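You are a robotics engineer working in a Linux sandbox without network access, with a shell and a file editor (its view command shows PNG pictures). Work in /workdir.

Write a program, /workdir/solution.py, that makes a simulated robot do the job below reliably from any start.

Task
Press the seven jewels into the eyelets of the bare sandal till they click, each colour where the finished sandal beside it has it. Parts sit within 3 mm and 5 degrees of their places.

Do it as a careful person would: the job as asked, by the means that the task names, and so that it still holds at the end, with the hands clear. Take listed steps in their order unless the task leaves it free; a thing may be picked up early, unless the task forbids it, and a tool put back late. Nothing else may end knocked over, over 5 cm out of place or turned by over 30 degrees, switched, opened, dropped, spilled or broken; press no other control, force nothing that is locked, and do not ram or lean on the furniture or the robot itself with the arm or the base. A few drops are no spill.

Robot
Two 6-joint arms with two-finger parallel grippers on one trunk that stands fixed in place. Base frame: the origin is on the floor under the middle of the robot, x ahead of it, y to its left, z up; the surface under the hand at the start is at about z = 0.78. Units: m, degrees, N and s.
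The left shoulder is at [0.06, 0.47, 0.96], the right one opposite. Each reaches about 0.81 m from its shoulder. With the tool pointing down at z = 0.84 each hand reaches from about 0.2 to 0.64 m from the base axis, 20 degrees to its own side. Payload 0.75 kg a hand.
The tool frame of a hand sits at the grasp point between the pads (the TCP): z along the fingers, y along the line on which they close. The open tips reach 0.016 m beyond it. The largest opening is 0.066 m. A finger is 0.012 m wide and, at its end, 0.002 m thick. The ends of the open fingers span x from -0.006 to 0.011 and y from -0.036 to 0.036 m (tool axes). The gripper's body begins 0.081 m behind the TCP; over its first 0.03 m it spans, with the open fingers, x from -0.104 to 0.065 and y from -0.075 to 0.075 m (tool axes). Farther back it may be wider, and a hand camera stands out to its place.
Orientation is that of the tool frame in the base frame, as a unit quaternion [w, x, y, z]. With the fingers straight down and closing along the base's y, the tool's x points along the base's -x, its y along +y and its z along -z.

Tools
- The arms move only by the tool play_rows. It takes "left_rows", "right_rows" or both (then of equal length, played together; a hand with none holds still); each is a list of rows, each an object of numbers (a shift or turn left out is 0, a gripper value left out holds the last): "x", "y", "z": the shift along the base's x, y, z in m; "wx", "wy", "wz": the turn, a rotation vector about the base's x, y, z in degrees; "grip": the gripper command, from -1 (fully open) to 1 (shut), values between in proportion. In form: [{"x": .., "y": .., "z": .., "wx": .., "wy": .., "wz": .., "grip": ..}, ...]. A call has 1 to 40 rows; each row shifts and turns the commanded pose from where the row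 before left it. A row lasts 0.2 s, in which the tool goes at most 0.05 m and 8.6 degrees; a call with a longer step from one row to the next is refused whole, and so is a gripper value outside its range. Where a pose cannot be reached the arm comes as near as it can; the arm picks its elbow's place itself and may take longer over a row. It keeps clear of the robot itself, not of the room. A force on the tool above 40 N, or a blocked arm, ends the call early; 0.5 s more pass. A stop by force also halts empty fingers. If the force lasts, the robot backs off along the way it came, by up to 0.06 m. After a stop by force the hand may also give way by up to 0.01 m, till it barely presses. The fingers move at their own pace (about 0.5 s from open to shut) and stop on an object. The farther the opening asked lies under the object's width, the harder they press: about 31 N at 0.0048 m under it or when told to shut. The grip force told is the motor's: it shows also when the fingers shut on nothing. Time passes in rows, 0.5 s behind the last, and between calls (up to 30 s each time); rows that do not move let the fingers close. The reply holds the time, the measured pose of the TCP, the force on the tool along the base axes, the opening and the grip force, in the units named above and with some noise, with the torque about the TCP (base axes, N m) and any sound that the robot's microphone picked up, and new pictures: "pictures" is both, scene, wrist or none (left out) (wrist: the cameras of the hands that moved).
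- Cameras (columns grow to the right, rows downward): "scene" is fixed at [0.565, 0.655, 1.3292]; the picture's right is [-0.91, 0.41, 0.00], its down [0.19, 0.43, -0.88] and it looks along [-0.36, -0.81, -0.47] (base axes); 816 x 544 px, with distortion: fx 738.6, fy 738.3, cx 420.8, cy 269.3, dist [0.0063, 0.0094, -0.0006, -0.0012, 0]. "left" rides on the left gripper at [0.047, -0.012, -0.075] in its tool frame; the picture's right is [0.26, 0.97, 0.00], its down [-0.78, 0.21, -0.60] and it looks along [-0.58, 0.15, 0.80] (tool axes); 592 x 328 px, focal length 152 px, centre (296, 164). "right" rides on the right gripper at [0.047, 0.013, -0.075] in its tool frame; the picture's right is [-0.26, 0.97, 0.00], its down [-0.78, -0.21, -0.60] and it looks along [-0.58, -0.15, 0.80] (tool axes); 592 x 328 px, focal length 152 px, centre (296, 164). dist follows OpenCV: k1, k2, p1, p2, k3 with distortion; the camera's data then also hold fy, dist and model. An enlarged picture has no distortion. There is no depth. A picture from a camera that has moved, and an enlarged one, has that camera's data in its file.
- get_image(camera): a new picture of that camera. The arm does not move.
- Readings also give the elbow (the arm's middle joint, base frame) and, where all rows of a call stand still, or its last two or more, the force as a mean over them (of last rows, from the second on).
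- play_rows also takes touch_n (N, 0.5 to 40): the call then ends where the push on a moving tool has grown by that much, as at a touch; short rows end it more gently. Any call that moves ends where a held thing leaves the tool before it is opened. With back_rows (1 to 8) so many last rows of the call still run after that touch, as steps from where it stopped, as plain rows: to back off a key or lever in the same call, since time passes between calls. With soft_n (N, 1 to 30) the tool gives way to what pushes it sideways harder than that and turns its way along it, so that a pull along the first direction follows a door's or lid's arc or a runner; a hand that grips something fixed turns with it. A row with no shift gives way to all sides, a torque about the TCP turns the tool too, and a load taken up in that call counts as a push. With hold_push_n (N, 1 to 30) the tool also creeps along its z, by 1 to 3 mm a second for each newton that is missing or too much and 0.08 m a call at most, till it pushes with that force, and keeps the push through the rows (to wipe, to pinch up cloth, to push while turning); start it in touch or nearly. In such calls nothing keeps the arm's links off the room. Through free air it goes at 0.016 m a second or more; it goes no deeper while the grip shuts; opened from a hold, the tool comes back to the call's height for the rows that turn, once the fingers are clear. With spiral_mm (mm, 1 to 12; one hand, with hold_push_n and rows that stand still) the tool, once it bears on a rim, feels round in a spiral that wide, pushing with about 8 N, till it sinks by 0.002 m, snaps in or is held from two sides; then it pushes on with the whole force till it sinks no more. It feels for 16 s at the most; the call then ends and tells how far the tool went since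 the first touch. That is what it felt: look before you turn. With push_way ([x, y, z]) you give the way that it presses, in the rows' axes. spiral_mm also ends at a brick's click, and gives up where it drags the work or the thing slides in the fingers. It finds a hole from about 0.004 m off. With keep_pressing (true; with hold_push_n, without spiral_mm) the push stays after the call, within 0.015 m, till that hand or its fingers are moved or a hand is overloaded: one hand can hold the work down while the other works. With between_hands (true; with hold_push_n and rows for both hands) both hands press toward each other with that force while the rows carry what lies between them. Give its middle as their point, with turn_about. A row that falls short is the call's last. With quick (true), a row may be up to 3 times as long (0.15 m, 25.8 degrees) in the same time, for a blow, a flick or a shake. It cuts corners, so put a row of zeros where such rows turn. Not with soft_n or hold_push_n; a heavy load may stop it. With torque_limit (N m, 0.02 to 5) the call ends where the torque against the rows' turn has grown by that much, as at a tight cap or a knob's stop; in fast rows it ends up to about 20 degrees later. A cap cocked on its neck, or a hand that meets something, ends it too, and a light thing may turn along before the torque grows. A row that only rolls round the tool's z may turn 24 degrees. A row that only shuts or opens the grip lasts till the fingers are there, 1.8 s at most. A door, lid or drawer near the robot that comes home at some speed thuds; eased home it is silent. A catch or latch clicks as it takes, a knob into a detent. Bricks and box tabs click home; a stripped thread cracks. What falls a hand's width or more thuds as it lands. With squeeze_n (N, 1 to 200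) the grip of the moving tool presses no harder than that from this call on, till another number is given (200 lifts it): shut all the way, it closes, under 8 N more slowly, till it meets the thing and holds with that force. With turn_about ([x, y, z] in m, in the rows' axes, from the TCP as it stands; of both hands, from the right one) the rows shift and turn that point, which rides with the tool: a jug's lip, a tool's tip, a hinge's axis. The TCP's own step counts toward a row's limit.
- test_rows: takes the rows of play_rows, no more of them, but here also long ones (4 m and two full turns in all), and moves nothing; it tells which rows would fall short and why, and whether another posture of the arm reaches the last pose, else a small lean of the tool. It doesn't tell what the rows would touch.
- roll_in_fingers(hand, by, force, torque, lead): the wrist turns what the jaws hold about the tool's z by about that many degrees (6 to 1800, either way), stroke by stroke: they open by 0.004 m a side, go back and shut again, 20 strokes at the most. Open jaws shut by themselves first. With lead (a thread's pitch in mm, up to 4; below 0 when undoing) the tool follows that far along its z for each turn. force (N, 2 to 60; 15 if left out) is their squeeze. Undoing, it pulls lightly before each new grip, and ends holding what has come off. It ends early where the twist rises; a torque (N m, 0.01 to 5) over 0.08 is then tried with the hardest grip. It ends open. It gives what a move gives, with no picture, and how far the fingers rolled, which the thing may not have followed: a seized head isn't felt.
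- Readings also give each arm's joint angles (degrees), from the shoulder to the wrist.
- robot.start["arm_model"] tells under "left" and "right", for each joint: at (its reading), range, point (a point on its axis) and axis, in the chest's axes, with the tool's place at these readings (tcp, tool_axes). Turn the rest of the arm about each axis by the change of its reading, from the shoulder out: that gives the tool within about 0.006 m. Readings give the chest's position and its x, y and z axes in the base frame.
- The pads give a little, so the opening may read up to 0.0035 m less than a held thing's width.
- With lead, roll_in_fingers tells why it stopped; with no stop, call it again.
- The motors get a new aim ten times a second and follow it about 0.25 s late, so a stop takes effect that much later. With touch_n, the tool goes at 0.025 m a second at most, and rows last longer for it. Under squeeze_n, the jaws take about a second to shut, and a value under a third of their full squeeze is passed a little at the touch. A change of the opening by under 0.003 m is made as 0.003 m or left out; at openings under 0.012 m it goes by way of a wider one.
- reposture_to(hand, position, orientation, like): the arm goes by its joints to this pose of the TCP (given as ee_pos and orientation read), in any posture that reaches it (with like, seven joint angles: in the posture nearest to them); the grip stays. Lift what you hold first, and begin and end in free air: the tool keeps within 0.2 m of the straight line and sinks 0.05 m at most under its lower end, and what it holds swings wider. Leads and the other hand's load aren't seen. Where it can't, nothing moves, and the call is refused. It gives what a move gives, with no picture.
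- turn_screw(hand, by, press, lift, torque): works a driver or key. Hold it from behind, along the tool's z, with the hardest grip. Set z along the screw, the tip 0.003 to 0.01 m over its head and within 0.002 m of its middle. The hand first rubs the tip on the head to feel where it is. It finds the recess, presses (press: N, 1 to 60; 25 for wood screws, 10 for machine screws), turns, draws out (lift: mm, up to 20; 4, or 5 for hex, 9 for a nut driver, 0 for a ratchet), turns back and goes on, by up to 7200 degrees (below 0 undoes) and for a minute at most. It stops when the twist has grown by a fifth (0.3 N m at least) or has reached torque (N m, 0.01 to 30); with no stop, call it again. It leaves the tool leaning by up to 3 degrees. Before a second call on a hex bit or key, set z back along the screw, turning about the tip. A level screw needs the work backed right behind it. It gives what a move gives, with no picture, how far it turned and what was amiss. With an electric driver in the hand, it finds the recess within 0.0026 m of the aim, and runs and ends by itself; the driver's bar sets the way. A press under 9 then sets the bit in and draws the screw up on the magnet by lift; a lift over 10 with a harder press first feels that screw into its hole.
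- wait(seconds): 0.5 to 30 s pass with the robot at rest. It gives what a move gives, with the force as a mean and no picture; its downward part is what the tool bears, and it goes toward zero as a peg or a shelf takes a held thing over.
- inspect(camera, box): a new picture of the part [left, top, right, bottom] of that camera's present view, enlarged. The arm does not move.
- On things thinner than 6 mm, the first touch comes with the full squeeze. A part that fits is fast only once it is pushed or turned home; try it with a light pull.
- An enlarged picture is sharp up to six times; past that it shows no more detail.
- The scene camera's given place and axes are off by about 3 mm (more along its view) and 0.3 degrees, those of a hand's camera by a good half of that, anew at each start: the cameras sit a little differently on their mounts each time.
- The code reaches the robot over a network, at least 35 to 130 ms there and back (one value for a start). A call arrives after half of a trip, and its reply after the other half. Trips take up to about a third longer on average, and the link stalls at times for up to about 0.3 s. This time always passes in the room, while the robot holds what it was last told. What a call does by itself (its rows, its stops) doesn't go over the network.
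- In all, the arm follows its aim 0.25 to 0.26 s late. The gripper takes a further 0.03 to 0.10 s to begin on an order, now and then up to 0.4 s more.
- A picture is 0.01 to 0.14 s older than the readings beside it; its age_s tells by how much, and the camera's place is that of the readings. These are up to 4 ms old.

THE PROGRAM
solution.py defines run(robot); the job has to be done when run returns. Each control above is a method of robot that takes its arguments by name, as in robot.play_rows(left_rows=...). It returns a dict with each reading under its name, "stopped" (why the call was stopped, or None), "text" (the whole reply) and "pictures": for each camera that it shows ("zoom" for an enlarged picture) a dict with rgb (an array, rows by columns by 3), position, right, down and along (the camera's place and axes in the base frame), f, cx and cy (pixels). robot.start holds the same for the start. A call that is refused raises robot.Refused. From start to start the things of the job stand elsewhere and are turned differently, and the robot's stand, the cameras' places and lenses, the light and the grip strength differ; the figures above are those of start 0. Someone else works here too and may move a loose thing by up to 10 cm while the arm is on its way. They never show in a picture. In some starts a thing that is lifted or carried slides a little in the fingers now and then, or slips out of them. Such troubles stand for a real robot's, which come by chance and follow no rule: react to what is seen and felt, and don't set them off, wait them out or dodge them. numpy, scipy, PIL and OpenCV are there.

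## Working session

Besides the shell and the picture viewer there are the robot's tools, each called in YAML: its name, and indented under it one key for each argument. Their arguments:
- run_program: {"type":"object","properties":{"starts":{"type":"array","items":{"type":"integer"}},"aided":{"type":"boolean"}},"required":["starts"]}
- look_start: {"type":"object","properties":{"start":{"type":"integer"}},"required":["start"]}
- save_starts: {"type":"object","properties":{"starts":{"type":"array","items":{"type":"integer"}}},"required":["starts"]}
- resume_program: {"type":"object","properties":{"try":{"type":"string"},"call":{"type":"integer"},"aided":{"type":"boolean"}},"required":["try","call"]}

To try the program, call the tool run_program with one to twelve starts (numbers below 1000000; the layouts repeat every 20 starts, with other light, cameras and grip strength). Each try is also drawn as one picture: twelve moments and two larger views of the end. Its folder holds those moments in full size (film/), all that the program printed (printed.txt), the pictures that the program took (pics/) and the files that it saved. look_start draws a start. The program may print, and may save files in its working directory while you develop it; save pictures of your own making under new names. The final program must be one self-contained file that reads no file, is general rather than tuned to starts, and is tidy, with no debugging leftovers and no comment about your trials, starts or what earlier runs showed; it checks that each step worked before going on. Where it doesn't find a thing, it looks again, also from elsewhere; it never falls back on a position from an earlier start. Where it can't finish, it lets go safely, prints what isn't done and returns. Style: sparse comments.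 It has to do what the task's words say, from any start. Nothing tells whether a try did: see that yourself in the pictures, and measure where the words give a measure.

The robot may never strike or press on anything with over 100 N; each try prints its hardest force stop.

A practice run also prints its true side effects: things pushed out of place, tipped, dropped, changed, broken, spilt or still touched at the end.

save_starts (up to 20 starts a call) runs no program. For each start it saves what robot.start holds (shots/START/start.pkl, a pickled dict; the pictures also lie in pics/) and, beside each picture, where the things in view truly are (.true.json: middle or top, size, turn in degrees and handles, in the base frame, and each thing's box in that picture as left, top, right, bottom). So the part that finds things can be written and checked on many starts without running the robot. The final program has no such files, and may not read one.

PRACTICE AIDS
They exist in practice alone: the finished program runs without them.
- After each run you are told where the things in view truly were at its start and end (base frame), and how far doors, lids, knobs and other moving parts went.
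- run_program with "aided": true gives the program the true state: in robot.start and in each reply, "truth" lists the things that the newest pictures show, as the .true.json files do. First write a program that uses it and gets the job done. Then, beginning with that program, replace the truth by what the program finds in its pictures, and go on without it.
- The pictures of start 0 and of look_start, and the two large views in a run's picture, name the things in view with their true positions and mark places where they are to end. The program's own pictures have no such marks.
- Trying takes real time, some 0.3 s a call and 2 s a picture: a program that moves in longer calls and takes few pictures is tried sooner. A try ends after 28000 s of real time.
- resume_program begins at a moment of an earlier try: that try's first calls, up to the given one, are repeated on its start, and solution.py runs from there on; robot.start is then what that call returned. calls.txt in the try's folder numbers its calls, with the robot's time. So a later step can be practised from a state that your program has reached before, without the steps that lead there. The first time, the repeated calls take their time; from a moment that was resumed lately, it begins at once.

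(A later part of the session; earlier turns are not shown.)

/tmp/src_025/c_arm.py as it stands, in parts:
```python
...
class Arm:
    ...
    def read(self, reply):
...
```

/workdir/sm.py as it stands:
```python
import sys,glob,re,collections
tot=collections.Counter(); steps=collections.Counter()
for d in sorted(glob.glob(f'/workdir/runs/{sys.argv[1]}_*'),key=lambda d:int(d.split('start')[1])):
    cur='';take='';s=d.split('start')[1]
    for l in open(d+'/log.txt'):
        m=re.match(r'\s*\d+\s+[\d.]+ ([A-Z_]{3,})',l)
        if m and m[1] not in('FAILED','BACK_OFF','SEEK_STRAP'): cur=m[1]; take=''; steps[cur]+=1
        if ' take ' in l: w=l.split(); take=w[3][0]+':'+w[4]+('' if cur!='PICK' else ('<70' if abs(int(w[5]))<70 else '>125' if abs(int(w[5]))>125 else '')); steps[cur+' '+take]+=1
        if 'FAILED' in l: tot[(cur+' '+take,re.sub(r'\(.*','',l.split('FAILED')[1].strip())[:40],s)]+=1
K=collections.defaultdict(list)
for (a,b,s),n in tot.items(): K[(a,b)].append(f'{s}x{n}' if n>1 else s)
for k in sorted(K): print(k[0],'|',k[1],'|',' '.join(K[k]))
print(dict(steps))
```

run_program:
  starts: [111,112,113,114,115,116,117,118,119,126,130,131]

```text
start 111: the program ran to its end; ended at 1354 s after 888 calls; force stops 0; side effects: none; picture: runs/027_start111/film.png
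truly, at the start (base frame, m): red jewel middle [0.373, -0.121, 0.788], turned -42.0 degrees; white jewel middle [0.322, 0.013, 0.802], turned 168.0 degrees; white jewel middle [0.42, -0.18, 0.788], turned 91.0 degrees; green jewel middle [0.339, -0.102, 0.788], turned 143.0 degrees; green jewel middle [0.56, -0.096, 0.788], turned -47.0 degrees; blue jewel middle [0.4, 0.007, 0.807], turned -90.0 degrees; blue jewel middle [0.452, 0.039, 0.8], turned 142.0 degrees; bare sandal middle [0.378, 0.22, 0.822], turned 90.0 degrees; sandal board middle [0.44, 0.15, 0.792], turned -90.0 degrees; finished sandal middle [0.502, 0.22, 0.829], turned 90.0 degrees; middle bench drawer middle [0.456, 0.17, 0.662], slid to 0.0 (shut 0.0, open 0.33); olive duster middle [0.656, 0.284, 0.793], its own corners [[0.718, 0.346, 0.781], [0.599, 0.325, 0.782], [0.599, 0.255, 0.782], [0.72, 0.249, 0.782]], 36% lying open; school shoe middle [0.671, 0.425, 0.815], turned 4.0 degrees
truly, at the end (base frame, m): red jewel middle [0.371, 0.274, 0.853], turned -80.0 degrees; white jewel middle [0.343, 0.273, 0.853], turned -78.0 degrees; white jewel middle [0.399, 0.274, 0.853], turned 170.0 degrees; green jewel middle [0.355, 0.304, 0.851], turned -76.0 degrees; green jewel middle [0.385, 0.305, 0.851], turned 167.0 degrees; blue jewel middle [0.386, 0.243, 0.856], turned 27.0 degrees; blue jewel middle [0.356, 0.242, 0.856], turned -78.0 degrees; bare sandal middle [0.371, 0.226, 0.822], turned 91.0 degrees; finished sandal middle [0.502, 0.22, 0.829], turned 90.0 degrees; sandal board middle [0.44, 0.15, 0.792], turned -90.0 degrees; right bench drawer middle [0.456, -0.337, 0.662], slid to 0.0 (shut 0.0, open 0.33); olive duster middle [0.656, 0.284, 0.793], its own corners [[0.718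, 0.346, 0.781], [0.599, 0.325, 0.782], [0.599, 0.255, 0.782], [0.72, 0.249, 0.782]], 36% lying open; school shoe middle [0.671, 0.425, 0.815], turned 4.0 degrees; school shoe middle [0.669, 0.535, 0.815], turned 4.0 degrees
truly, parts that move: middle bench drawer slides from 0 (shut) to 330 (open) mm: 0 at the start, 0 to 0 on the way, 0 at the end; right bench drawer slides from 0 (shut) to 330 (open) mm: 0 at the start, 0 to 0 on the way, 0 at the end; left small cupboard door turns from 0 (shut) to 112 (open) degrees: 0 at the start, 0 to 0 on the way, 0 at the end; right small cupboard door turns from 0 (shut) to 112 (open) degrees: 0 at the start, 0 to 0 on the way, 0 at the end
A jewel has come loose again.
A jewel has come loose again.
A step did not work: the left arm was stopped (stopped in row 4 (left hand): the held thing left the tool; the commanded pose is now the measured one).
All seven jewels have clicked in and match the sample.
fails 1 clicked 7 filled 7 cpu 145

start 112: the program ran to its end; ended at 963 s after 633 calls; force stops 0; side effects: none; picture: runs/027_start112/film.png
truly, at the start (base frame, m): red jewel middle [0.418, -0.123, 0.8], turned 123.0 degrees; white jewel middle [0.395, -0.003, 0.8], turned 44.0 degrees; white jewel middle [0.457, -0.13, 0.8], turned 154.0 degrees; green jewel middle [0.41, -0.196, 0.788], turned -42.0 degrees; green jewel middle [0.468, -0.009, 0.8], turned -21.0 degrees; blue jewel middle [0.345, -0.002, 0.8], turned 72.0 degrees; blue jewel middle [0.44, -0.043, 0.807], turned -90.0 degrees; bare sandal middle [0.378, 0.17, 0.822], turned 90.0 degrees; sandal board middle [0.44, 0.1, 0.792], turned -90.0 degrees; finished sandal middle [0.502, 0.17, 0.829], turned 90.0 degrees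; right bench drawer middle [0.456, -0.387, 0.662], slid to 0.0 (shut 0.0, open 0.33); middle bench drawer middle [0.456, 0.12, 0.662], slid to 0.0 (shut 0.0, open 0.33)
truly, at the end (base frame, m): red jewel middle [0.378, 0.218, 0.853], turned -99.0 degrees; white jewel middle [0.406, 0.218, 0.853], turned -100.0 degrees; white jewel middle [0.35, 0.217, 0.853], turned -102.0 degrees; green jewel middle [0.393, 0.249, 0.851], turned 32.0 degrees; green jewel middle [0.363, 0.249, 0.851], turned -103.0 degrees; blue jewel middle [0.363, 0.187, 0.856], turned -76.0 degrees; blue jewel middle [0.393, 0.187, 0.856], turned -14.0 degrees; bare sandal middle [0.379, 0.17, 0.822], turned 91.0 degrees; finished sandal middle [0.502, 0.17, 0.829], turned 90.0 degrees; sandal board middle [0.44, 0.1, 0.792], turned -90.0 degrees; right bench drawer middle [0.456, -0.387, 0.662], slid to 0.0 (shut 0.0, open 0.33); olive duster middle [0.656, 0.234, 0.793], its own corners [[0.718, 0.296, 0.781], [0.599, 0.275, 0.782], [0.599, 0.205, 0.782], [0.72, 0.199, 0.782]], 36% lying open; school shoe middle [0.671, 0.375, 0.815], turned 4.0 degrees; middle bench drawer middle [0.456, 0.12, 0.662], slid to 0.0 (shut 0.0, open 0.33); school shoe middle [0.669, 0.485, 0.815], turned 4.0 degrees
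truly, parts that move: right bench drawer slides from 0 (shut) to 330 (open) mm: 0 at the start, 0 to 0 on the way, 0 at the end; middle bench drawer slides from 0 (shut) to 330 (open) mm: 0 at the start, 0 to 0 on the way, 0 at the end; left small cupboard door turns from 0 (shut) to 112 (open) degrees: 0 at the start, 0 to 0 on the way, 0 at the end; right small cupboard door turns from 0 (shut) to 112 (open) degrees: 0 at the start, 0 to 0 on the way, 0 at the end
A step did not work: the hand came down beside the eyelet.
All seven jewels have clicked in and match the sample.
fails 1 clicked 7 filled 7 cpu 110

start 113: the program ran to its end; ended at 1034 s after 674 calls; force stops 0; side effects: none; picture: runs/027_start113/film.png
truly, at the start (base frame, m): red jewel middle [0.329, -0.269, 0.788], turned -95.0 degrees; white jewel middle [0.322, -0.108, 0.8], turned -9.0 degrees; white jewel middle [0.383, -0.242, 0.788], turned -173.0 degrees; green jewel middle [0.318, -0.247, 0.788], turned -85.0 degrees; green jewel middle [0.503, -0.172, 0.8], turned 153.0 degrees; blue jewel middle [0.377, -0.107, 0.802], turned 81.0 degrees; blue jewel middle [0.39, -0.187, 0.807], turned -169.0 degrees; bare sandal middle [0.328, 0.07, 0.822], turned 90.0 degrees; sandal board middle [0.39, 0.0, 0.792], turned -90.0 degrees; finished sandal middle [0.452, 0.07, 0.829], turned 90.0 degrees; right small cupboard door middle [0.774, -0.419, 1.002], turned to 0.0 degrees (shut 0.0, open 112.0); middle bench drawer middle [0.406, 0.02, 0.662], slid to 0.0 (shut 0.0, open 0.33); olive duster middle [0.606, 0.134, 0.793], its own corners [[0.668, 0.196, 0.781], [0.549, 0.175, 0.782], [0.549, 0.104, 0.782], [0.67, 0.098, 0.782]], 36% lying open
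truly, at the end (base frame, m): red jewel middle [0.328, 0.118, 0.853], turned -74.0 degrees; white jewel middle [0.356, 0.119, 0.853], turned -102.0 degrees; white jewel middle [0.3, 0.118, 0.853], turned 136.0 degrees; green jewel middle [0.312, 0.149, 0.851], turned -43.0 degrees; green jewel middle [0.342, 0.15, 0.851], turned -75.0 degrees; blue jewel middle [0.343, 0.088, 0.856], turned 121.0 degrees; blue jewel middle [0.313, 0.087, 0.856], turned -67.0 degrees; bare sandal middle [0.328, 0.07, 0.822], turned 91.0 degrees; finished sandal middle [0.452, 0.07, 0.829], turned 90.0 degrees; school shoe middle [0.621, 0.275, 0.815], turned 4.0 degrees; school shoe middle [0.619, 0.385, 0.815], turned 4.0 degrees; sandal board middle [0.39, 0.0, 0.792], turned -90.0 degrees; olive duster middle [0.606, 0.134, 0.793], its own corners [[0.668, 0.196, 0.781], [0.549, 0.175, 0.782], [0.549, 0.104, 0.782], [0.67, 0.098, 0.782]], 36% lying open; left bench drawer middle [0.406, 0.527, 0.662], slid to 0.0 (shut 0.0, open 0.33); flat sandal middle [0.624, 0.537, 0.807], turned -12.0 degrees
truly, parts that move: right small cupboard door turns from 0 (shut) to 112 (open) degrees: 0 at the start, 0 to 0 on the way, 0 at the end; middle bench drawer slides from 0 (shut) to 330 (open) mm: 0 at the start, 0 to 0 on the way, 0 at the end; left bench drawer slides from 0 (shut) to 330 (open) mm: 0 at the start, 0 to 0 on the way, 0 at the end; left small cupboard door turns from 0 (shut) to 112 (open) degrees: 0 at the start, 0 to 0 on the way, 0 at the end
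A step did not work: the hand came down beside the eyelet.
All seven jewels have clicked in and match the sample.
fails 1 clicked 7 filled 7 cpu 117

start 114: the program ran to its end; ended at 1124 s after 716 calls; force stops 0; side effects: none; picture: runs/027_start114/film.png
truly, at the start (base frame, m): red jewel middle [0.371, -0.135, 0.788], turned 78.0 degrees; white jewel middle [0.31, 0.007, 0.807], turned -90.0 degrees; white jewel middle [0.39, -0.037, 0.807], turned -90.0 degrees; green jewel middle [0.335, -0.108, 0.788], turned 54.0 degrees; green jewel middle [0.415, -0.099, 0.788], turned -70.0 degrees; blue jewel middle [0.35, 0.007, 0.807], turned -90.0 degrees; blue jewel middle [0.39, 0.007, 0.807], turned -90.0 degrees; sandal board middle [0.39, 0.15, 0.792], turned -90.0 degrees; bare sandal middle [0.328, 0.22, 0.822], turned 90.0 degrees; finished sandal middle [0.452, 0.22, 0.829], turned 90.0 degrees; middle bench drawer middle [0.406, 0.17, 0.662], slid to 0.0 (shut 0.0, open 0.33); olive duster middle [0.606, 0.284, 0.793], its own corners [[0.668, 0.346, 0.781], [0.549, 0.325, 0.782], [0.549, 0.254, 0.782], [0.67, 0.248, 0.782]], 36% lying open
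truly, at the end (base frame, m): red jewel middle [0.328, 0.268, 0.853], turned 45.0 degrees; white jewel middle [0.356, 0.268, 0.853], turned -12.0 degrees; white jewel middle [0.3, 0.268, 0.853], turned 18.0 degrees; green jewel middle [0.343, 0.299, 0.851], turned -101.0 degrees; green jewel middle [0.313, 0.299, 0.851], turned -78.0 degrees; blue jewel middle [0.343, 0.237, 0.856], turned 22.0 degrees; blue jewel middle [0.313, 0.237, 0.856], turned 42.0 degrees; bare sandal middle [0.328, 0.22, 0.822], turned 90.0 degrees; finished sandal middle [0.452, 0.22, 0.829], turned 90.0 degrees; sandal board middle [0.39, 0.15, 0.792], turned -90.0 degrees; olive duster middle [0.606, 0.284, 0.793], its own corners [[0.668, 0.346, 0.781], [0.549, 0.325, 0.782], [0.549, 0.254, 0.782], [0.67, 0.248, 0.782]], 36% lying open; school shoe middle [0.621, 0.425, 0.815], turned 4.0 degrees; school shoe middle [0.619, 0.535, 0.815], turned 4.0 degrees; tie of the olive duster middle [0.705, 0.28, 0.782]
truly, parts that move: middle bench drawer slides from 0 (shut) to 330 (open) mm: 0 at the start, 0 to 0 on the way, 0 at the end; right bench drawer slides from 0 (shut) to 330 (open) mm: 0 at the start, 0 to 0 on the way, 0 at the end; left small cupboard door turns from 0 (shut) to 112 (open) degrees: 0 at the start, 0 to 0 on the way, 0 at the end; right small cupboard door turns from 0 (shut) to 112 (open) degrees: 0 at the start, 0 to 0 on the way, 0 at the end
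A step did not work: the jewel is not where it was.
A step did not work: the fingers did not close on the jewel.
All seven jewels have clicked in and match the sample.
fails 2 clicked 7 filled 7 cpu 136

start 115: the program ran to its end; ended at 1019 s after 671 calls; force stops 0; side effects: none; picture: runs/027_start115/film.png
truly, at the start (base frame, m): red jewel middle [0.276, -0.203, 0.8], turned 51.0 degrees; white jewel middle [0.34, -0.086, 0.8], turned 33.0 degrees; white jewel middle [0.39, -0.187, 0.807], turned -90.0 degrees; green jewel middle [0.336, -0.226, 0.8], turned 110.0 degrees; green jewel middle [0.394, -0.243, 0.788], turned -177.0 degrees; blue jewel middle [0.281, -0.112, 0.8], turned 101.0 degrees; blue jewel middle [0.38, -0.106, 0.802], turned 101.0 degrees; bare sandal middle [0.328, 0.07, 0.822], turned 90.0 degrees; sandal board middle [0.39, 0.0, 0.792], turned -90.0 degrees; finished sandal middle [0.452, 0.07, 0.829], turned 90.0 degrees; olive duster middle [0.606, 0.134, 0.793], its own corners [[0.668, 0.196, 0.781], [0.549, 0.175, 0.782], [0.549, 0.104, 0.782], [0.67, 0.098, 0.782]], 36% lying open; right small cupboard door middle [0.774, -0.419, 1.002], turned to 0.0 degrees (shut 0.0, open 112.0); school shoe middle [0.621, 0.275, 0.815], turned 4.0 degrees; tie of the olive duster middle [0.705, 0.13, 0.782]; left small cupboard door middle [0.774, -0.141, 1.002], turned to 0.0 degrees (shut 0.0, open 112.0)
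truly, at the end (base frame, m): red jewel middle [0.324, 0.123, 0.853], turned -107.0 degrees; white jewel middle [0.296, 0.122, 0.853], turned -80.0 degrees; white jewel middle [0.352, 0.124, 0.853], turned 11.0 degrees; green jewel middle [0.308, 0.154, 0.851], turned 29.0 degrees; green jewel middle [0.338, 0.154, 0.851], turned -98.0 degrees; blue jewel middle [0.34, 0.092, 0.856], turned -100.0 degrees; blue jewel middle [0.31, 0.092, 0.856], turned -66.0 degrees; bare sandal middle [0.325, 0.075, 0.822], turned 91.0 degrees; finished sandal middle [0.452, 0.07, 0.829], turned 90.0 degrees; school shoe middle [0.619, 0.385, 0.815], turned 4.0 degrees; school shoe middle [0.621, 0.275, 0.815], turned 4.0 degrees; sandal board middle [0.39, 0.0, 0.792], turned -90.0 degrees; olive duster middle [0.606, 0.134, 0.793], its own corners [[0.668, 0.196, 0.781], [0.549, 0.175, 0.782], [0.549, 0.104, 0.782], [0.67, 0.098, 0.782]], 36% lying open; flat sandal middle [0.624, 0.537, 0.807], turned -12.0 degrees
truly, parts that move: right small cupboard door turns from 0 (shut) to 112 (open) degrees: 0 at the start, 0 to 0 on the way, 0 at the end; left small cupboard door turns from 0 (shut) to 112 (open) degrees: 0 at the start, 0 to 0 on the way, 0 at the end; middle bench drawer slides from 0 (shut) to 330 (open) mm: 0 at the start, 0 to 0 on the way, 0 at the end; right bench drawer slides from 0 (shut) to 330 (open) mm: 0 at the start, 0 to 0 on the way, 0 at the end
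A step did not work: the jewel is not where it was.
All seven jewels have clicked in and match the sample.
fails 1 clicked 7 filled 7 cpu 122

start 116: the program ran to its end; ended at 1444 s after 938 calls; force stops 0; side effects: none; picture: runs/027_start116/film.png
truly, at the start (base frame, m): red jewel middle [0.373, -0.283, 0.788], turned 26.0 degrees; white jewel middle [0.365, -0.106, 0.802], turned 71.0 degrees; white jewel middle [0.444, -0.273, 0.788], turned 26.0 degrees; green jewel middle [0.329, -0.18, 0.8], turned 32.0 degrees; green jewel middle [0.487, -0.271, 0.788], turned 14.0 degrees; blue jewel middle [0.4, -0.143, 0.807], turned -90.0 degrees; blue jewel middle [0.44, -0.143, 0.807], turned -90.0 degrees; bare sandal middle [0.378, 0.07, 0.822], turned 90.0 degrees; sandal board middle [0.44, 0.0, 0.792], turned -90.0 degrees; finished sandal middle [0.502, 0.07, 0.829], turned 90.0 degrees; right bench drawer middle [0.456, -0.487, 0.662], slid to 0.0 (shut 0.0, open 0.33); middle bench drawer middle [0.456, 0.02, 0.662], slid to 0.0 (shut 0.0, open 0.33)
truly, at the end (base frame, m): red jewel middle [0.372, 0.122, 0.853], turned -106.0 degrees; white jewel middle [0.4, 0.123, 0.853], turned -131.0 degrees; white jewel middle [0.345, 0.121, 0.853], turned -99.0 degrees; green jewel middle [0.387, 0.153, 0.851], turned -98.0 degrees; green jewel middle [0.357, 0.153, 0.851], turned -130.0 degrees; blue jewel middle [0.388, 0.091, 0.856], turned -39.0 degrees; blue jewel middle [0.358, 0.091, 0.856], turned -10.0 degrees; bare sandal middle [0.374, 0.074, 0.822], turned 91.0 degrees; finished sandal middle [0.502, 0.07, 0.829], turned 90.0 degrees; right bench drawer middle [0.456, -0.487, 0.662], slid to 0.0 (shut 0.0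, open 0.33); sandal board middle [0.44, 0.0, 0.792], turned -90.0 degrees; school shoe middle [0.669, 0.385, 0.815], turned 4.0 degrees; left bench drawer middle [0.456, 0.527, 0.662], slid to 0.0 (shut 0.0, open 0.33); school shoe middle [0.671, 0.275, 0.815], turned 4.0 degrees; olive duster middle [0.656, 0.134, 0.793], its own corners [[0.718, 0.196, 0.781], [0.599, 0.175, 0.782], [0.599, 0.105, 0.782], [0.72, 0.099, 0.782]], 36% lying open
truly, parts that move: right bench drawer slides from 0 (shut) to 330 (open) mm: 0 at the start, 0 to 0 on the way, 0 at the end; middle bench drawer slides from 0 (shut) to 330 (open) mm: 0 at the start, 0 to 0 on the way, 0 at the end; right small cupboard door turns from 0 (shut) to 112 (open) degrees: 0 at the start, 0 to 0 on the way, 0 at the end; left small cupboard door turns from 0 (shut) to 112 (open) degrees: 0 at the start, 0 to 0 on the way, 0 at the end; left bench drawer slides from 0 (shut) to 330 (open) mm: 0 at the start, 0 to 0 on the way, 0 at the end
A step did not work: the jewel is not where it was.
A step did not work: the jewel is not where it was.
A step did not work: the jewel is not where it was.
A step did not work: the jewel is not where it was.
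A step did not work: the jewel is not where it was.
A step did not work: the hand came down beside the eyelet.
All seven jewels have clicked in and match the sample.
fails 6 clicked 7 filled 7 cpu 159

start 117: the program ran to its end; ended at 1068 s after 698 calls; force stops 0; side effects: none; picture: runs/027_start117/film.png
truly, at the start (base frame, m): red jewel middle [0.4, -0.143, 0.788], turned -10.0 degrees; white jewel middle [0.381, -0.118, 0.8], turned 169.0 degrees; white jewel middle [0.439, -0.146, 0.788], turned -43.0 degrees; green jewel middle [0.328, -0.145, 0.788], turned -144.0 degrees; green jewel middle [0.478, -0.153, 0.788], turned 0.0 degrees; blue jewel middle [0.364, -0.009, 0.8], turned -114.0 degrees; blue jewel middle [0.484, -0.008, 0.8], turned 64.0 degrees; bare sandal middle [0.378, 0.17, 0.822], turned 90.0 degrees; sandal board middle [0.44, 0.1, 0.792], turned -90.0 degrees; finished sandal middle [0.502, 0.17, 0.829], turned 90.0 degrees; middle bench drawer middle [0.456, 0.12, 0.662], slid to 0.0 (shut 0.0, open 0.33); olive duster middle [0.656, 0.234, 0.793], its own corners [[0.718, 0.296, 0.781], [0.599, 0.275, 0.782], [0.599, 0.205, 0.782], [0.72, 0.199, 0.782]], 36% lying open
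truly, at the end (base frame, m): red jewel middle [0.379, 0.218, 0.853], turned -72.0 degrees; white jewel middle [0.351, 0.218, 0.853], turned -131.0 degrees; white jewel middle [0.407, 0.218, 0.853], turned -101.0 degrees; green jewel middle [0.393, 0.249, 0.851], turned -43.0 degrees; green jewel middle [0.363, 0.249, 0.851], turned -93.0 degrees; blue jewel middle [0.394, 0.187, 0.856], turned -63.0 degrees; blue jewel middle [0.364, 0.187, 0.856], turned -7.0 degrees; bare sandal middle [0.379, 0.17, 0.822], turned 91.0 degrees; finished sandal middle [0.502, 0.17, 0.829], turned 90.0 degrees; sandal board middle [0.44, 0.1, 0.792], turned -90.0 degrees; right bench drawer middle [0.456, -0.387, 0.662], slid to 0.0 (shut 0.0, open 0.33); olive duster middle [0.656, 0.234, 0.793], its own corners [[0.718, 0.296, 0.781], [0.599, 0.275, 0.782], [0.599, 0.205, 0.782], [0.72, 0.199, 0.782]], 36% lying open; school shoe middle [0.671, 0.375, 0.815], turned 4.0 degrees; middle bench drawer middle [0.456, 0.12, 0.662], slid to 0.0 (shut 0.0, open 0.33); school shoe middle [0.669, 0.485, 0.815], turned 4.0 degrees
truly, parts that move: middle bench drawer slides from 0 (shut) to 330 (open) mm: 0 at the start, 0 to 0 on the way, 0 at the end; right bench drawer slides from 0 (shut) to 330 (open) mm: 0 at the start, 0 to 0 on the way, 0 at the end; left small cupboard door turns from 0 (shut) to 112 (open) degrees: 0 at the start, 0 to 0 on the way, 0 at the end; right small cupboard door turns from 0 (shut) to 112 (open) degrees: 0 at the start, 0 to 0 on the way, 0 at the end
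A step did not work: the fingers did not close on the jewel.
A step did not work: something is in the fingers' way.
All seven jewels have clicked in and match the sample.
fails 2 clicked 7 filled 7 cpu 149

start 118: the program ran to its end; ended at 919 s after 596 calls; force stops 0; side effects: none; picture: runs/027_start118/film.png
truly, at the start (base frame, m): red jewel middle [0.424, -0.069, 0.8], turned 18.0 degrees; white jewel middle [0.329, 0.015, 0.8], turned -146.0 degrees; white jewel middle [0.465, -0.1, 0.788], turned 7.0 degrees; green jewel middle [0.326, -0.118, 0.788], turned -164.0 degrees; green jewel middle [0.529, 0.05, 0.8], turned 4.0 degrees; blue jewel middle [0.362, 0.045, 0.8], turned 11.0 degrees; blue jewel middle [0.44, 0.007, 0.807], turned -90.0 degrees; bare sandal middle [0.378, 0.22, 0.822], turned 90.0 degrees; sandal board middle [0.44, 0.15, 0.792], turned -90.0 degrees; finished sandal middle [0.502, 0.22, 0.829], turned 90.0 degrees; middle bench drawer middle [0.456, 0.17, 0.662], slid to 0.0 (shut 0.0, open 0.33); right bench drawer middle [0.456, -0.337, 0.662], slid to 0.0 (shut 0.0, open 0.33); olive duster middle [0.656, 0.284, 0.793], its own corners [[0.718, 0.346, 0.781], [0.599, 0.325, 0.782], [0.599, 0.255, 0.782], [0.72, 0.249, 0.782]], 36% lying open
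truly, at the end (base frame, m): red jewel middle [0.379, 0.269, 0.853], turned -76.0 degrees; white jewel middle [0.351, 0.269, 0.853], turned -39.0 degrees; white jewel middle [0.407, 0.269, 0.853], turned -96.0 degrees; green jewel middle [0.364, 0.3, 0.851], turned 172.0 degrees; green jewel middle [0.394, 0.3, 0.851], turned -164.0 degrees; blue jewel middle [0.364, 0.238, 0.856], turned -157.0 degrees; blue jewel middle [0.394, 0.238, 0.856], turned 23.0 degrees; bare sandal middle [0.379, 0.221, 0.822], turned 90.0 degrees; finished sandal middle [0.502, 0.22, 0.829], turned 90.0 degrees; sandal board middle [0.44, 0.15, 0.792], turned -90.0 degrees; right bench drawer middle [0.456, -0.337, 0.662], slid to 0.0 (shut 0.0, open 0.33); middle bench drawer middle [0.456, 0.17, 0.662], slid to 0.0 (shut 0.0, open 0.33); olive duster middle [0.656, 0.284, 0.793], its own corners [[0.718, 0.346, 0.781], [0.599, 0.325, 0.782], [0.599, 0.255, 0.782], [0.72, 0.249, 0.782]], 36% lying open; school shoe middle [0.671, 0.425, 0.815], turned 4.0 degrees; school shoe middle [0.669, 0.535, 0.815], turned 4.0 degrees
truly, parts that move: middle bench drawer slides from 0 (shut) to 330 (open) mm: 0 at the start, 0 to 0 on the way, 0 at the end; right bench drawer slides from 0 (shut) to 330 (open) mm: 0 at the start, 0 to 0 on the way, 0 at the end; left small cupboard door turns from 0 (shut) to 112 (open) degrees: 0 at the start, 0 to 0 on the way, 0 at the end; right small cupboard door turns from 0 (shut) to 112 (open) degrees: 0 at the start, 0 to 0 on the way, 0 at the end
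All seven jewels have clicked in and match the sample.
fails 0 clicked 7 filled 7 cpu 108

start 119: the program ran to its end; ended at 1108 s after 716 calls; force stops 0; side effects: none; picture: runs/027_start119/film.png
truly, at the start (base frame, m): red jewel middle [0.279, -0.182, 0.8], turned -4.0 degrees; white jewel middle [0.31, -0.143, 0.807], turned -90.0 degrees; white jewel middle [0.39, -0.187, 0.807], turned -90.0 degrees; green jewel middle [0.343, -0.217, 0.8], turned -3.0 degrees; green jewel middle [0.439, -0.226, 0.8], turned 51.0 degrees; blue jewel middle [0.317, -0.089, 0.8], turned 107.0 degrees; blue jewel middle [0.39, -0.143, 0.807], turned -90.0 degrees; bare sandal middle [0.328, 0.07, 0.822], turned 90.0 degrees; sandal board middle [0.39, 0.0, 0.792], turned -90.0 degrees; finished sandal middle [0.452, 0.07, 0.829], turned 90.0 degrees; middle bench drawer middle [0.406, 0.02, 0.662], slid to 0.0 (shut 0.0, open 0.33); olive duster middle [0.606, 0.134, 0.793], its own corners [[0.668, 0.196, 0.781], [0.549, 0.175, 0.782], [0.549, 0.105, 0.782], [0.67, 0.099, 0.782]], 36% lying open
truly, at the end (base frame, m): red jewel middle [0.327, 0.12, 0.853], turned -132.0 degrees; white jewel middle [0.299, 0.12, 0.853], turned 44.0 degrees; white jewel middle [0.355, 0.12, 0.853], turned -44.0 degrees; green jewel middle [0.342, 0.151, 0.851], turned -103.0 degrees; green jewel middle [0.312, 0.151, 0.851], turned -102.0 degrees; blue jewel middle [0.313, 0.089, 0.856], turned -104.0 degrees; blue jewel middle [0.343, 0.089, 0.856], turned -22.0 degrees; bare sandal middle [0.328, 0.072, 0.822], turned 90.0 degrees; finished sandal middle [0.452, 0.07, 0.829], turned 90.0 degrees; school shoe middle [0.619, 0.385, 0.815], turned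 4.0 degrees; school shoe middle [0.621, 0.275, 0.815], turned 4.0 degrees; sandal board middle [0.39, 0.0, 0.792], turned -90.0 degrees; left bench drawer middle [0.406, 0.527, 0.662], slid to 0.0 (shut 0.0, open 0.33); olive duster middle [0.606, 0.134, 0.793], its own corners [[0.668, 0.196, 0.781], [0.549, 0.175, 0.782], [0.549, 0.105, 0.782], [0.67, 0.099, 0.782]], 36% lying open; flat sandal middle [0.624, 0.537, 0.807], turned -12.0 degrees
truly, parts that move: middle bench drawer slides from 0 (shut) to 330 (open) mm: 0 at the start, 0 to 0 on the way, 0 at the end; left bench drawer slides from 0 (shut) to 330 (open) mm: 0 at the start, 0 to 0 on the way, 0 at the end; left small cupboard door turns from 0 (shut) to 112 (open) degrees: 0 at the start, 0 to 0 on the way, 0 at the end; right bench drawer slides from 0 (shut) to 330 (open) mm: 0 at the start, 0 to 0 on the way, 0 at the end; right small cupboard door turns from 0 (shut) to 112 (open) degrees: 0 at the start, 0 to 0 on the way, 0 at the end
A step did not work: the hand came down beside the eyelet.
All seven jewels have clicked in and match the sample.
fails 1 clicked 7 filled 7 cpu 129

start 126: the program ran to its end; ended at 1689 s after 1019 calls; force stops 0; side effects: none; picture: runs/027_start126/film.png
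truly, at the start (base frame, m): red jewel middle [0.4, -0.137, 0.807], turned -90.0 degrees; white jewel middle [0.325, -0.081, 0.8], turned 88.0 degrees; white jewel middle [0.453, -0.211, 0.788], turned 177.0 degrees; green jewel middle [0.389, -0.195, 0.79], turned -114.0 degrees; green jewel middle [0.518, -0.165, 0.802], turned 109.0 degrees; blue jewel middle [0.416, -0.043, 0.8], turned 1.0 degrees; blue jewel middle [0.45, -0.041, 0.8], turned 163.0 degrees; bare sandal middle [0.378, 0.12, 0.822], turned 90.0 degrees; sandal board middle [0.44, 0.05, 0.792], turned -90.0 degrees; finished sandal middle [0.502, 0.12, 0.829], turned 90.0 degrees; middle bench drawer middle [0.456, 0.07, 0.662], slid to 0.0 (shut 0.0, open 0.33)
truly, at the end (base frame, m): red jewel middle [0.378, 0.168, 0.853], turned -13.0 degrees; white jewel middle [0.35, 0.168, 0.853], turned -129.0 degrees; white jewel middle [0.406, 0.168, 0.853], turned 55.0 degrees; green jewel middle [0.393, 0.199, 0.851], turned -43.0 degrees; green jewel middle [0.363, 0.199, 0.851], turned 140.0 degrees; blue jewel middle [0.393, 0.137, 0.856], turned -98.0 degrees; blue jewel middle [0.363, 0.137, 0.856], turned -103.0 degrees; bare sandal middle [0.378, 0.12, 0.822], turned 90.0 degrees; finished sandal middle [0.502, 0.12, 0.829], turned 90.0 degrees; right bench drawer middle [0.456, -0.437, 0.662], slid to 0.0 (shut 0.0, open 0.33); sandal board middle [0.44, 0.05, 0.792], turned -90.0 degrees; school shoe middle [0.671, 0.325, 0.815], turned 4.0 degrees; school shoe middle [0.669, 0.435, 0.815], turned 4.0 degrees; olive duster middle [0.656, 0.184, 0.793], its own corners [[0.718, 0.246, 0.781], [0.599, 0.225, 0.782], [0.599, 0.154, 0.782], [0.72, 0.148, 0.782]], 36% lying open; left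 bench drawer middle [0.456, 0.577, 0.662], slid to 0.0 (shut 0.0, open 0.33); middle bench drawer middle [0.456, 0.07, 0.662], slid to 0.0 (shut 0.0, open 0.33)
truly, parts that move: middle bench drawer slides from 0 (shut) to 330 (open) mm: 0 at the start, 0 to 0 on the way, 0 at the end; left bench drawer slides from 0 (shut) to 330 (open) mm: 0 at the start, 0 to 0 on the way, 0 at the end; right bench drawer slides from 0 (shut) to 330 (open) mm: 0 at the start, 0 to 0 on the way, 0 at the end; left small cupboard door turns from 0 (shut) to 112 (open) degrees: 0 at the start, 0 to 0 on the way, 0 at the end; right small cupboard door turns from 0 (shut) to 112 (open) degrees: 0 at the start, 0 to 0 on the way, 0 at the end
All seven jewels have clicked in and match the sample.
fails 0 clicked 7 filled 7 cpu 182

start 130: the program ran to its end; ended at 2272 s after 1293 calls; force stops 0; side effects: none; picture: runs/027_start130/film.png
truly, at the start (base frame, m): red jewel middle [0.418, -0.215, 0.788], turned 48.0 degrees; white jewel middle [0.366, -0.062, 0.802], turned 109.0 degrees; white jewel middle [0.457, -0.167, 0.8], turned 103.0 degrees; green jewel middle [0.36, -0.137, 0.807], turned -90.0 degrees; green jewel middle [0.579, -0.093, 0.79], turned -69.0 degrees; blue jewel middle [0.425, -0.063, 0.8], turned 92.0 degrees; blue jewel middle [0.461, -0.059, 0.8], turned 86.0 degrees; bare sandal middle [0.378, 0.12, 0.822], turned 90.0 degrees; sandal board middle [0.44, 0.05, 0.792], turned -90.0 degrees; finished sandal middle [0.502, 0.12, 0.829], turned 90.0 degrees; middle bench drawer middle [0.456, 0.07, 0.662], slid to 0.0 (shut 0.0, open 0.33); right bench drawer middle [0.456, -0.437, 0.662], slid to 0.0 (shut 0.0,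 open 0.33)
truly, at the end (base frame, m): red jewel middle [0.379, 0.168, 0.853], turned -101.0 degrees; white jewel middle [0.407, 0.168, 0.853], turned -77.0 degrees; white jewel middle [0.351, 0.168, 0.853], turned -99.0 degrees; green jewel middle [0.364, 0.199, 0.851], turned 133.0 degrees; green jewel middle [0.394, 0.199, 0.851], turned 80.0 degrees; blue jewel middle [0.364, 0.137, 0.856], turned -79.0 degrees; blue jewel middle [0.394, 0.137, 0.856], turned -166.0 degrees; bare sandal middle [0.379, 0.12, 0.822], turned 90.0 degrees; finished sandal middle [0.502, 0.12, 0.829], turned 90.0 degrees; right bench drawer middle [0.456, -0.437, 0.662], slid to 0.0 (shut 0.0, open 0.33); sandal board middle [0.44, 0.05, 0.792], turned -90.0 degrees; school shoe middle [0.671, 0.325, 0.815], turned 4.0 degrees; school shoe middle [0.669, 0.435, 0.815], turned 4.0 degrees; olive duster middle [0.656, 0.184, 0.793], its own corners [[0.718, 0.246, 0.781], [0.599, 0.225, 0.782], [0.599, 0.154, 0.782], [0.72, 0.148, 0.782]], 36% lying open; left bench drawer middle [0.456, 0.577, 0.662], slid to 0.0 (shut 0.0, open 0.33); middle bench drawer middle [0.456, 0.07, 0.662], slid to 0.0 (shut 0.0, open 0.33)
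truly, parts that move: middle bench drawer slides from 0 (shut) to 330 (open) mm: 0 at the start, 0 to 0 on the way, 0 at the end; right bench drawer slides from 0 (shut) to 330 (open) mm: 0 at the start, 0 to 0 on the way, 0 at the end; left bench drawer slides from 0 (shut) to 330 (open) mm: 0 at the start, 0 to 0 on the way, 0 at the end; left small cupboard door turns from 0 (shut) to 112 (open) degrees: 0 at the start, 0 to 0 on the way, 0 at the end; right small cupboard door turns from 0 (shut) to 112 (open) degrees: 0 at the start, 0 to 0 on the way, 0 at the end
A step did not work: something is in the fingers' way.
A step did not work: something is in the fingers' way.
A step did not work: the fingers do not get round the jewel.
A step did not work: the jewel lies otherwise than it seemed.
A step did not work: the jewel lies otherwise than it seemed.
All seven jewels have clicked in and match the sample.
fails 5 clicked 7 filled 7 cpu 283

start 131: the program ran to its end; ended at 1162 s after 757 calls; force stops 0; side effects: none; picture: runs/027_start131/film.png
truly, at the start (base frame, m): red jewel middle [0.373, -0.121, 0.788], turned -42.0 degrees; white jewel middle [0.322, 0.013, 0.802], turned 168.0 degrees; white jewel middle [0.42, -0.181, 0.788], turned 91.0 degrees; green jewel middle [0.339, -0.102, 0.788], turned 143.0 degrees; green jewel middle [0.56, -0.097, 0.788], turned -47.0 degrees; blue jewel middle [0.4, 0.007, 0.807], turned -90.0 degrees; blue jewel middle [0.452, 0.039, 0.8], turned 142.0 degrees; bare sandal middle [0.378, 0.22, 0.822], turned 90.0 degrees; sandal board middle [0.44, 0.15, 0.792], turned -90.0 degrees; finished sandal middle [0.502, 0.22, 0.829], turned 90.0 degrees; middle bench drawer middle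 [0.456, 0.17, 0.662], slid to 0.0 (shut 0.0, open 0.33); olive duster middle [0.656, 0.284, 0.793], its own corners [[0.718, 0.346, 0.781], [0.599, 0.325, 0.782], [0.599, 0.254, 0.782], [0.72, 0.248, 0.782]], 36% lying open
truly, at the end (base frame, m): red jewel middle [0.37, 0.275, 0.853], turned -98.0 degrees; white jewel middle [0.342, 0.274, 0.853], turned 9.0 degrees; white jewel middle [0.398, 0.276, 0.853], turned 91.0 degrees; green jewel middle [0.354, 0.305, 0.851], turned -100.0 degrees; green jewel middle [0.383, 0.306, 0.851], turned 138.0 degrees; blue jewel middle [0.386, 0.244, 0.856], turned 11.0 degrees; blue jewel middle [0.356, 0.243, 0.856], turned -47.0 degrees; bare sandal middle [0.371, 0.227, 0.822], turned 92.0 degrees; finished sandal middle [0.502, 0.22, 0.829], turned 90.0 degrees; sandal board middle [0.44, 0.15, 0.792], turned -90.0 degrees; right bench drawer middle [0.456, -0.337, 0.662], slid to 0.0 (shut 0.0, open 0.33); olive duster middle [0.656, 0.284, 0.793], its own corners [[0.718, 0.346, 0.781], [0.599, 0.325, 0.782], [0.599, 0.254, 0.782], [0.72, 0.248, 0.782]], 36% lying open; middle bench drawer middle [0.456, 0.17, 0.662], slid to 0.0 (shut 0.0, open 0.33); school shoe middle [0.671, 0.425, 0.815], turned 4.0 degrees; school shoe middle [0.669, 0.535, 0.815], turned 4.0 degrees
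truly, parts that move: middle bench drawer slides from 0 (shut) to 330 (open) mm: 0 at the start, 0 to 0 on the way, 0 at the end; left small cupboard door turns from 0 (shut) to 112 (open) degrees: 0 at the start, 0 to 0 on the way, 0 at the end; right bench drawer slides from 0 (shut) to 330 (open) mm: 0 at the start, 0 to 0 on the way, 0 at the end; left bench drawer slides from 0 (shut) to 330 (open) mm: 0 at the start, 0 to 0 on the way, 0 at the end; right small cupboard door turns from 0 (shut) to 112 (open) degrees: 0 at the start, 0 to 0 on the way, 0 at the end
A step did not work: the jewel is not where it was.
All seven jewels have clicked in and match the sample.
fails 1 clicked 7 filled 7 cpu 131
```

```bash
cd /workdir; rm -rf /tmp/src_027; cp -r src /tmp/src_027; python3 sm.py 027; python3 - <<'E'
import glob,re
for d in sorted(glob.glob('runs/027_start*/log.txt')):
    L=open(d).read().split('\n'); out=[]
    for i,l in enumerate(L):
        if 'take left cup -18 ' in l:
            js=[x for x in L[i:i+8] if ' jewel s' in x][:3]
            v=[list(map(float,re.findall(r'\[([^\]]*)\]',x)[2].split()[:2])) for x in js]; v[0][0]+=.31
            out.append(' '.join('%3.0f,%3.0f'%(57*a,57*b) for a,b in v))
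    print(d[5:17],' | '.join(out[:5]))
E
```

```text
HAND_OVER  | the jewel is not where it was | 116x5
PICK r:cup | something is in the fingers' way | 130
PICK r:cup | the fingers do not get round the jewel | 130
PICK r:cup<70 | something is in the fingers' way | 130
PICK r:cup<70 | the jewel lies otherwise than it seemed | 130x2
PICK r:pin | something is in the fingers' way | 117
PICK r:pin | the fingers did not close on the jewel | 114 117
PICK r:pin | the jewel is not where it was | 114 115 131
PRESS_WITH_TIPS  | the hand came down beside the eyelet | 116
PRESS_WITH_TIPS  | the left arm was stopped  | 111
SET_JEWEL  | the hand came down beside the eyelet | 112 113 119
{'STUDY_SANDALS': 12, 'FETCH': 163, 'PICK': 163, 'PICK r:pin': 91, 'HAND_OVER': 89, 'HAND_OVER l:cup': 84, 'SET_JEWEL': 87, 'REVIEW': 22, 'PRESS_WITH_TIPS': 10, 'PICK r:cup': 17, 'LAY': 68, 'PICK r:cup<70': 22, 'PICK r:cup>125': 36, 'FINISH': 12}
027_start111   8, -7   1, -1   1,  0 |   7, -6   1, -1  -1, -0 |  11, -2   0,  0  -0, -0 |   9, -2  -0, -0   1, -0 |  12, -5   0, -0   0,  0
027_start112  -2, -5   0, -1   0,  1 |  -1, -3   1,  1  -0,  0 |  -3, -3  -0,  0   1,  0 |  -3, -5  -0,  0  -0,  0 |   0,  1  -1, -0  -0, -0
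027_start113  -4, -5   0, -0   0,  0 |   0,  1   1,  0  -1,  0 |  -5, -2  -0,  0  -0, -1 |   0,  1   0,  0   0, -0 |  -1, -2   0,  0   0,  0
027_start114  -1, -2  -0, -0   0,  0 |   1, -3   0,  0  -1, -1 |   2, -3  -0, -0   0, -0 |  -1, -4   1, -0  -1, -0 |   3,  1  -0, -0   0,  0
027_start115   2, -1  -0,  0  -0, -0 |  -1, -6   0, -0   0,  0 |   0, -5   0, -0  -0, -0 |   0, -5   0, -1  -0,  0 |   2, -3   0, -0  -0, -0
027_start116   0, -6   0, -0  -0,  0 |  -2, -1  -0, -0  -0, -0 |  -1, -5  -0, -1   0,  0 |  -3, -3  -0, -1   2,  0 |   0,  1   2, -5   0,  0
027_start117   2, -5   2, -1  -0,  0 |   7, -0   0,  0  -0, -0 |   2, -4   0, -1  -0,  0 |   1, -5   2, -1  -0, -0 |   4, -1   2, -2  -0,  0
027_start118  -5,  2  -0, -0  -0, -0 |  -4,  1  -0,  0   0, -1 |  -4, -1  -0, -1   0,  0 |  -1,  3  -0, -1   0,  0 |  -2,  6  -1,  1   0, -0
027_start119   0,  1  -4, -1  -0,  1 |  -3, -1   0, -0   0,  0 |  -1, -3   0,  1  -1,  0 |  -1, -1   0, -0   0,  0 |   0,  1  -2, -3  -0,  0
027_start126   4,  5   1, -2  -0,  0 |   7,  2  -1, -0   1, -0 |   4,  3   2, -2  -0, -0 |   0,  1   9,  2   0, -0 |   3, -1   3, -1  -0,  0
027_start130  -6, -1   0, -0  -1, -0 |  -2,  3  -0, -0  -0,  0 |  -6, -1  -1, -0   0, -0 |  -1,  2  -1, -0  -1, -1 |  -5, -4  -0, -0   0, -1
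027_start131   7, -5   0,  0  -1, -0 |   7, -5  -0, -0  -0,  0 |  11, -2   0,  0  -1, -1 |   9, -3   0,  0   1,  0 |  10, -4   0, -0   0, -1
```

```bash
cd /workdir && python3 - <<'E'
import glob,re
for d in sorted(glob.glob('runs/027_start*/log.txt')):
    L=open(d).read().split('\n')
    for i,l in enumerate(L):
        if "'pop'" in l or 'beside the eyelet' in l:
            print('--',d[5:17])
            j=i
            while not re.search(r'SET_JEWEL|PRESS_WITH',L[j]): j-=1
            for x in L[j:i+1]:
                if 'support' not in x and 'lean' not in x and 'strap s' not in x: print(x[12:150])
E
```

```text
-- 027_start111
SET_JEWEL
  n27 jewel s0.91 fit0.93 at [431.2  24.8 910.7] tilt 47 local [ 3.6  0.3 12.9] [ 0. -0. -1.] tone [197.  53.  63.]
  eyelet [0] [0.24 0.9  0.9  1.37 1.4  1.42 1.42]
  n29 jewel s0.87 fit0.88 at [372.6 264.8 930.5] tilt 1 local [ 4.8 -0.  11.1] [ 0. -0. -1.] tone [162.  46.  56.]
  offset h25 [-0.9  2.6 23.4] F [ 0.8 -0.9  4.1] held [ 5.4 -0.2  9.8]
  offset h11 [-1.5  0.8  9.6] F [-5.8  4.7  1.1] held [ 5.4 -0.1  9.9]
  offset h11 [ 2.2 -0.5 12.6] F [ 7.2 -3.8 -3.3] held [ 5.3 -0.1 10. ]
  offset h11 [ 0.5  0.2 11.1] F [-3.3  1.5  1.3] held [ 5.4 -0.1 10.1]
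  offset h0 [ 0.  -0.2  2.7] F [ 3.7 -1.9 12.3] held [ 5.2 -0.1 10.1]
   left grip None {} w 14.8 F [ 2.33 -0.97 15.45] [380.  265.7 867.5]
   left grip None {} w 14.8 F [ 5.41 -2.77 18.99] [378.9 266.3 863.7]
  !! play_rows {'heard': 'snap'}
   left grip None {} w 14.8 F [ 3.89 -1.92 21.4 ] [376.6 267.6 856.7]
  !! play_rows {'heard': 'pop'}
-- 027_start111
SET_JEWEL
  n181 jewel s0.92 fit0.93 at [427.7  24.7 911.7] tilt 51 local [ 3.8  0.1 12.8] [-0. -0. -1.] tone [ 59. 106. 241.]
  eyelet [6, 5] [1.44 0.87 0.87 0.85 0.86 0.23 0.22]
  n183 jewel s0.89 fit0.91 at [382.2 235.8 927.5] tilt 2 local [ 4.7  0.1 11.2] [-0.01 -0.01 -1.  ] tone [ 51.  82. 180.]
  offset h25 [-1.4  0.3 23.2] F [ 2.1 -2.   4. ] held [ 5.7 -0.2 10.1]
  offset h11 [-0.   0.5 11. ] F [ 0.6 -1.5  4.6] held [ 6.  -0.1 10.3]
  offset h0 [-0.6 -0.5  3.3] F [ 0.4  0.7 11. ] held [ 5.7 -0.2 10.3]
   left grip None {} w 14.8 F [ 2.48 -1.22 15.89] [392.3 238.3 870.2]
   left grip None {} w 14.8 F [ 3.69 -2.11 19.52] [390.1 239.5 864.8]
  !! play_rows {'heard': 'snap'}
   left grip None {} w 14.8 F [ 0.17  0.74 23.73] [388.  240.5 856.1]
  !! play_rows {'heard': 'pop'}
-- 027_start112
SET_JEWEL
  n84 jewel s0.83 fit0.85 at [436.6  23.2 918.8] tilt 44 local [ 2.4  0.3 15.8] [ 0.02  0.01 -1.  ] tone [ 64.  89. 150.]
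  eyelet [6, 5] [1.11 0.55 0.55 0.6  0.61 0.07 0.06]
  n86 jewel s0.80 fit0.84 at [368.5 183.3 925.5] tilt 1 local [ 2.8  0.2 15.3] [ 0.01  0.01 -1.  ] tone [ 76.  92. 159.]
  offset h25 [-1.5  0.6 24.3] F [ 1.8 -0.3  4.3] held [ 3.6 -0.  14. ]
  offset h11 [-1.4 -0.4 10.7] F [1.  0.2 4.2] held [ 3.6  0.  14.1]
  offset h11 [0.1 0.3 9.4] F [-1.2  1.8  2.4] held [ 3.6 -0.  14.1]
  offset h0 [ 1.1 -1.5  6.5] F [ 1.4 -0.7 14.2] held [ 3.6 -0.  14.2]
FAILED the hand came down beside the eyelet
-- 027_start113
SET_JEWEL
  n101 jewel s0.87 fit0.88 at [368.1 -43.9 891.5] tilt 47 local [ 2.6  0.4 14. ] [-0. -0. -1.] tone [192. 191. 184.]
  eyelet [2, 1] [0.65 0.01 0.01 0.46 0.49 0.54 0.57]
  n103 jewel s0.85 fit0.86 at [358.4 120.6 918.8] tilt 1 local [ 2.7  0.3 13.1] [-0. -0. -1.] tone [175. 169. 156.]
  offset h25 [ 1.1  1.7 23.8] F [-1.6  0.5  2.6] held [ 3.3  0.  11.7]
  offset h11 [-0.8 -1.1 11.6] F [ 1.7 -3.1  4. ] held [ 3.3 -0.  11.7]
  offset h11 [-1.9  0.5 10.2] F [-3.6  2.4  2.2] held [ 3.3 -0.  11.7]
  offset h11 [ 0.1  1.4 10.2] F [ 0.9 -2.8 -2.8] held [ 3.3 -0.  11.6]
  offset h11 [-0.1  0.4 10.5] F [ 2.8 -4.1 -4. ] held [ 3.3  0.  11.6]
  offset h0 [ 1.  -1.1  6.2] F [ 1.7 -2.3 12. ] held [ 3.3  0.  11.6]
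FAILED the hand came down beside the eyelet
-- 027_start116
PRESS_WITH_TIPS
  offset h15 [ 0.6  1.9 15.3] F [-1.2  2.7  2.2] held None
  offset h6 [-1.8 -0.   5.2] F [-5.9  6.9  1.2] held None
  offset h6 [-0.3 -0.3  6.2] F [ 3.  -3.2 -3.7] held None
  offset h0 [ 1.8 -1.8  1.7] F [-0.2 -0.6  4.2] held None
FAILED the hand came down beside the eyelet
-- 027_start119
SET_JEWEL
  n27 jewel s0.88 fit0.89 at [371.9 -49.6 910.7] tilt 47 local [ 4.   0.3 15.6] [-0.01 -0.02 -1.  ] tone [ 55.  69. 132.]
  eyelet [6, 5] [1.2  0.62 0.62 0.69 0.7  0.06 0.05]
  n29 jewel s0.83 fit0.86 at [305.9  86.8 927.2] tilt 0 local [ 4.3  0.3 15.3] [-0.01 -0.02 -1.  ] tone [ 54.  67. 137.]
  offset h25 [-0.8  2.1 25. ] F [ 0.8 -1.4  3.6] held [ 5.   0.2 13.9]
  offset h11 [-1.1  1.7  9.8] F [-6.  10.4 -0.6] held [ 4.9  0.1 14. ]
  offset h11 [ 2.2 -1.9 11.5] F [ 3.4 -5.  -4.2] held [ 4.9  0.2 14. ]
  offset h11 [-0.9 -0.5 11.4] F [-5.7  9.1  0.1] held [ 4.9  0.1 14.1]
  offset h11 [ 0.5  0.7 11.1] F [-5.6 10.1 -0.6] held [ 4.9  0.2 14.2]
  offset h0 [ 1.6 -1.6  5. ] F [-7.3 13.4  7.8] held [ 4.8  0.2 14.2]
FAILED the hand came down beside the eyelet
```

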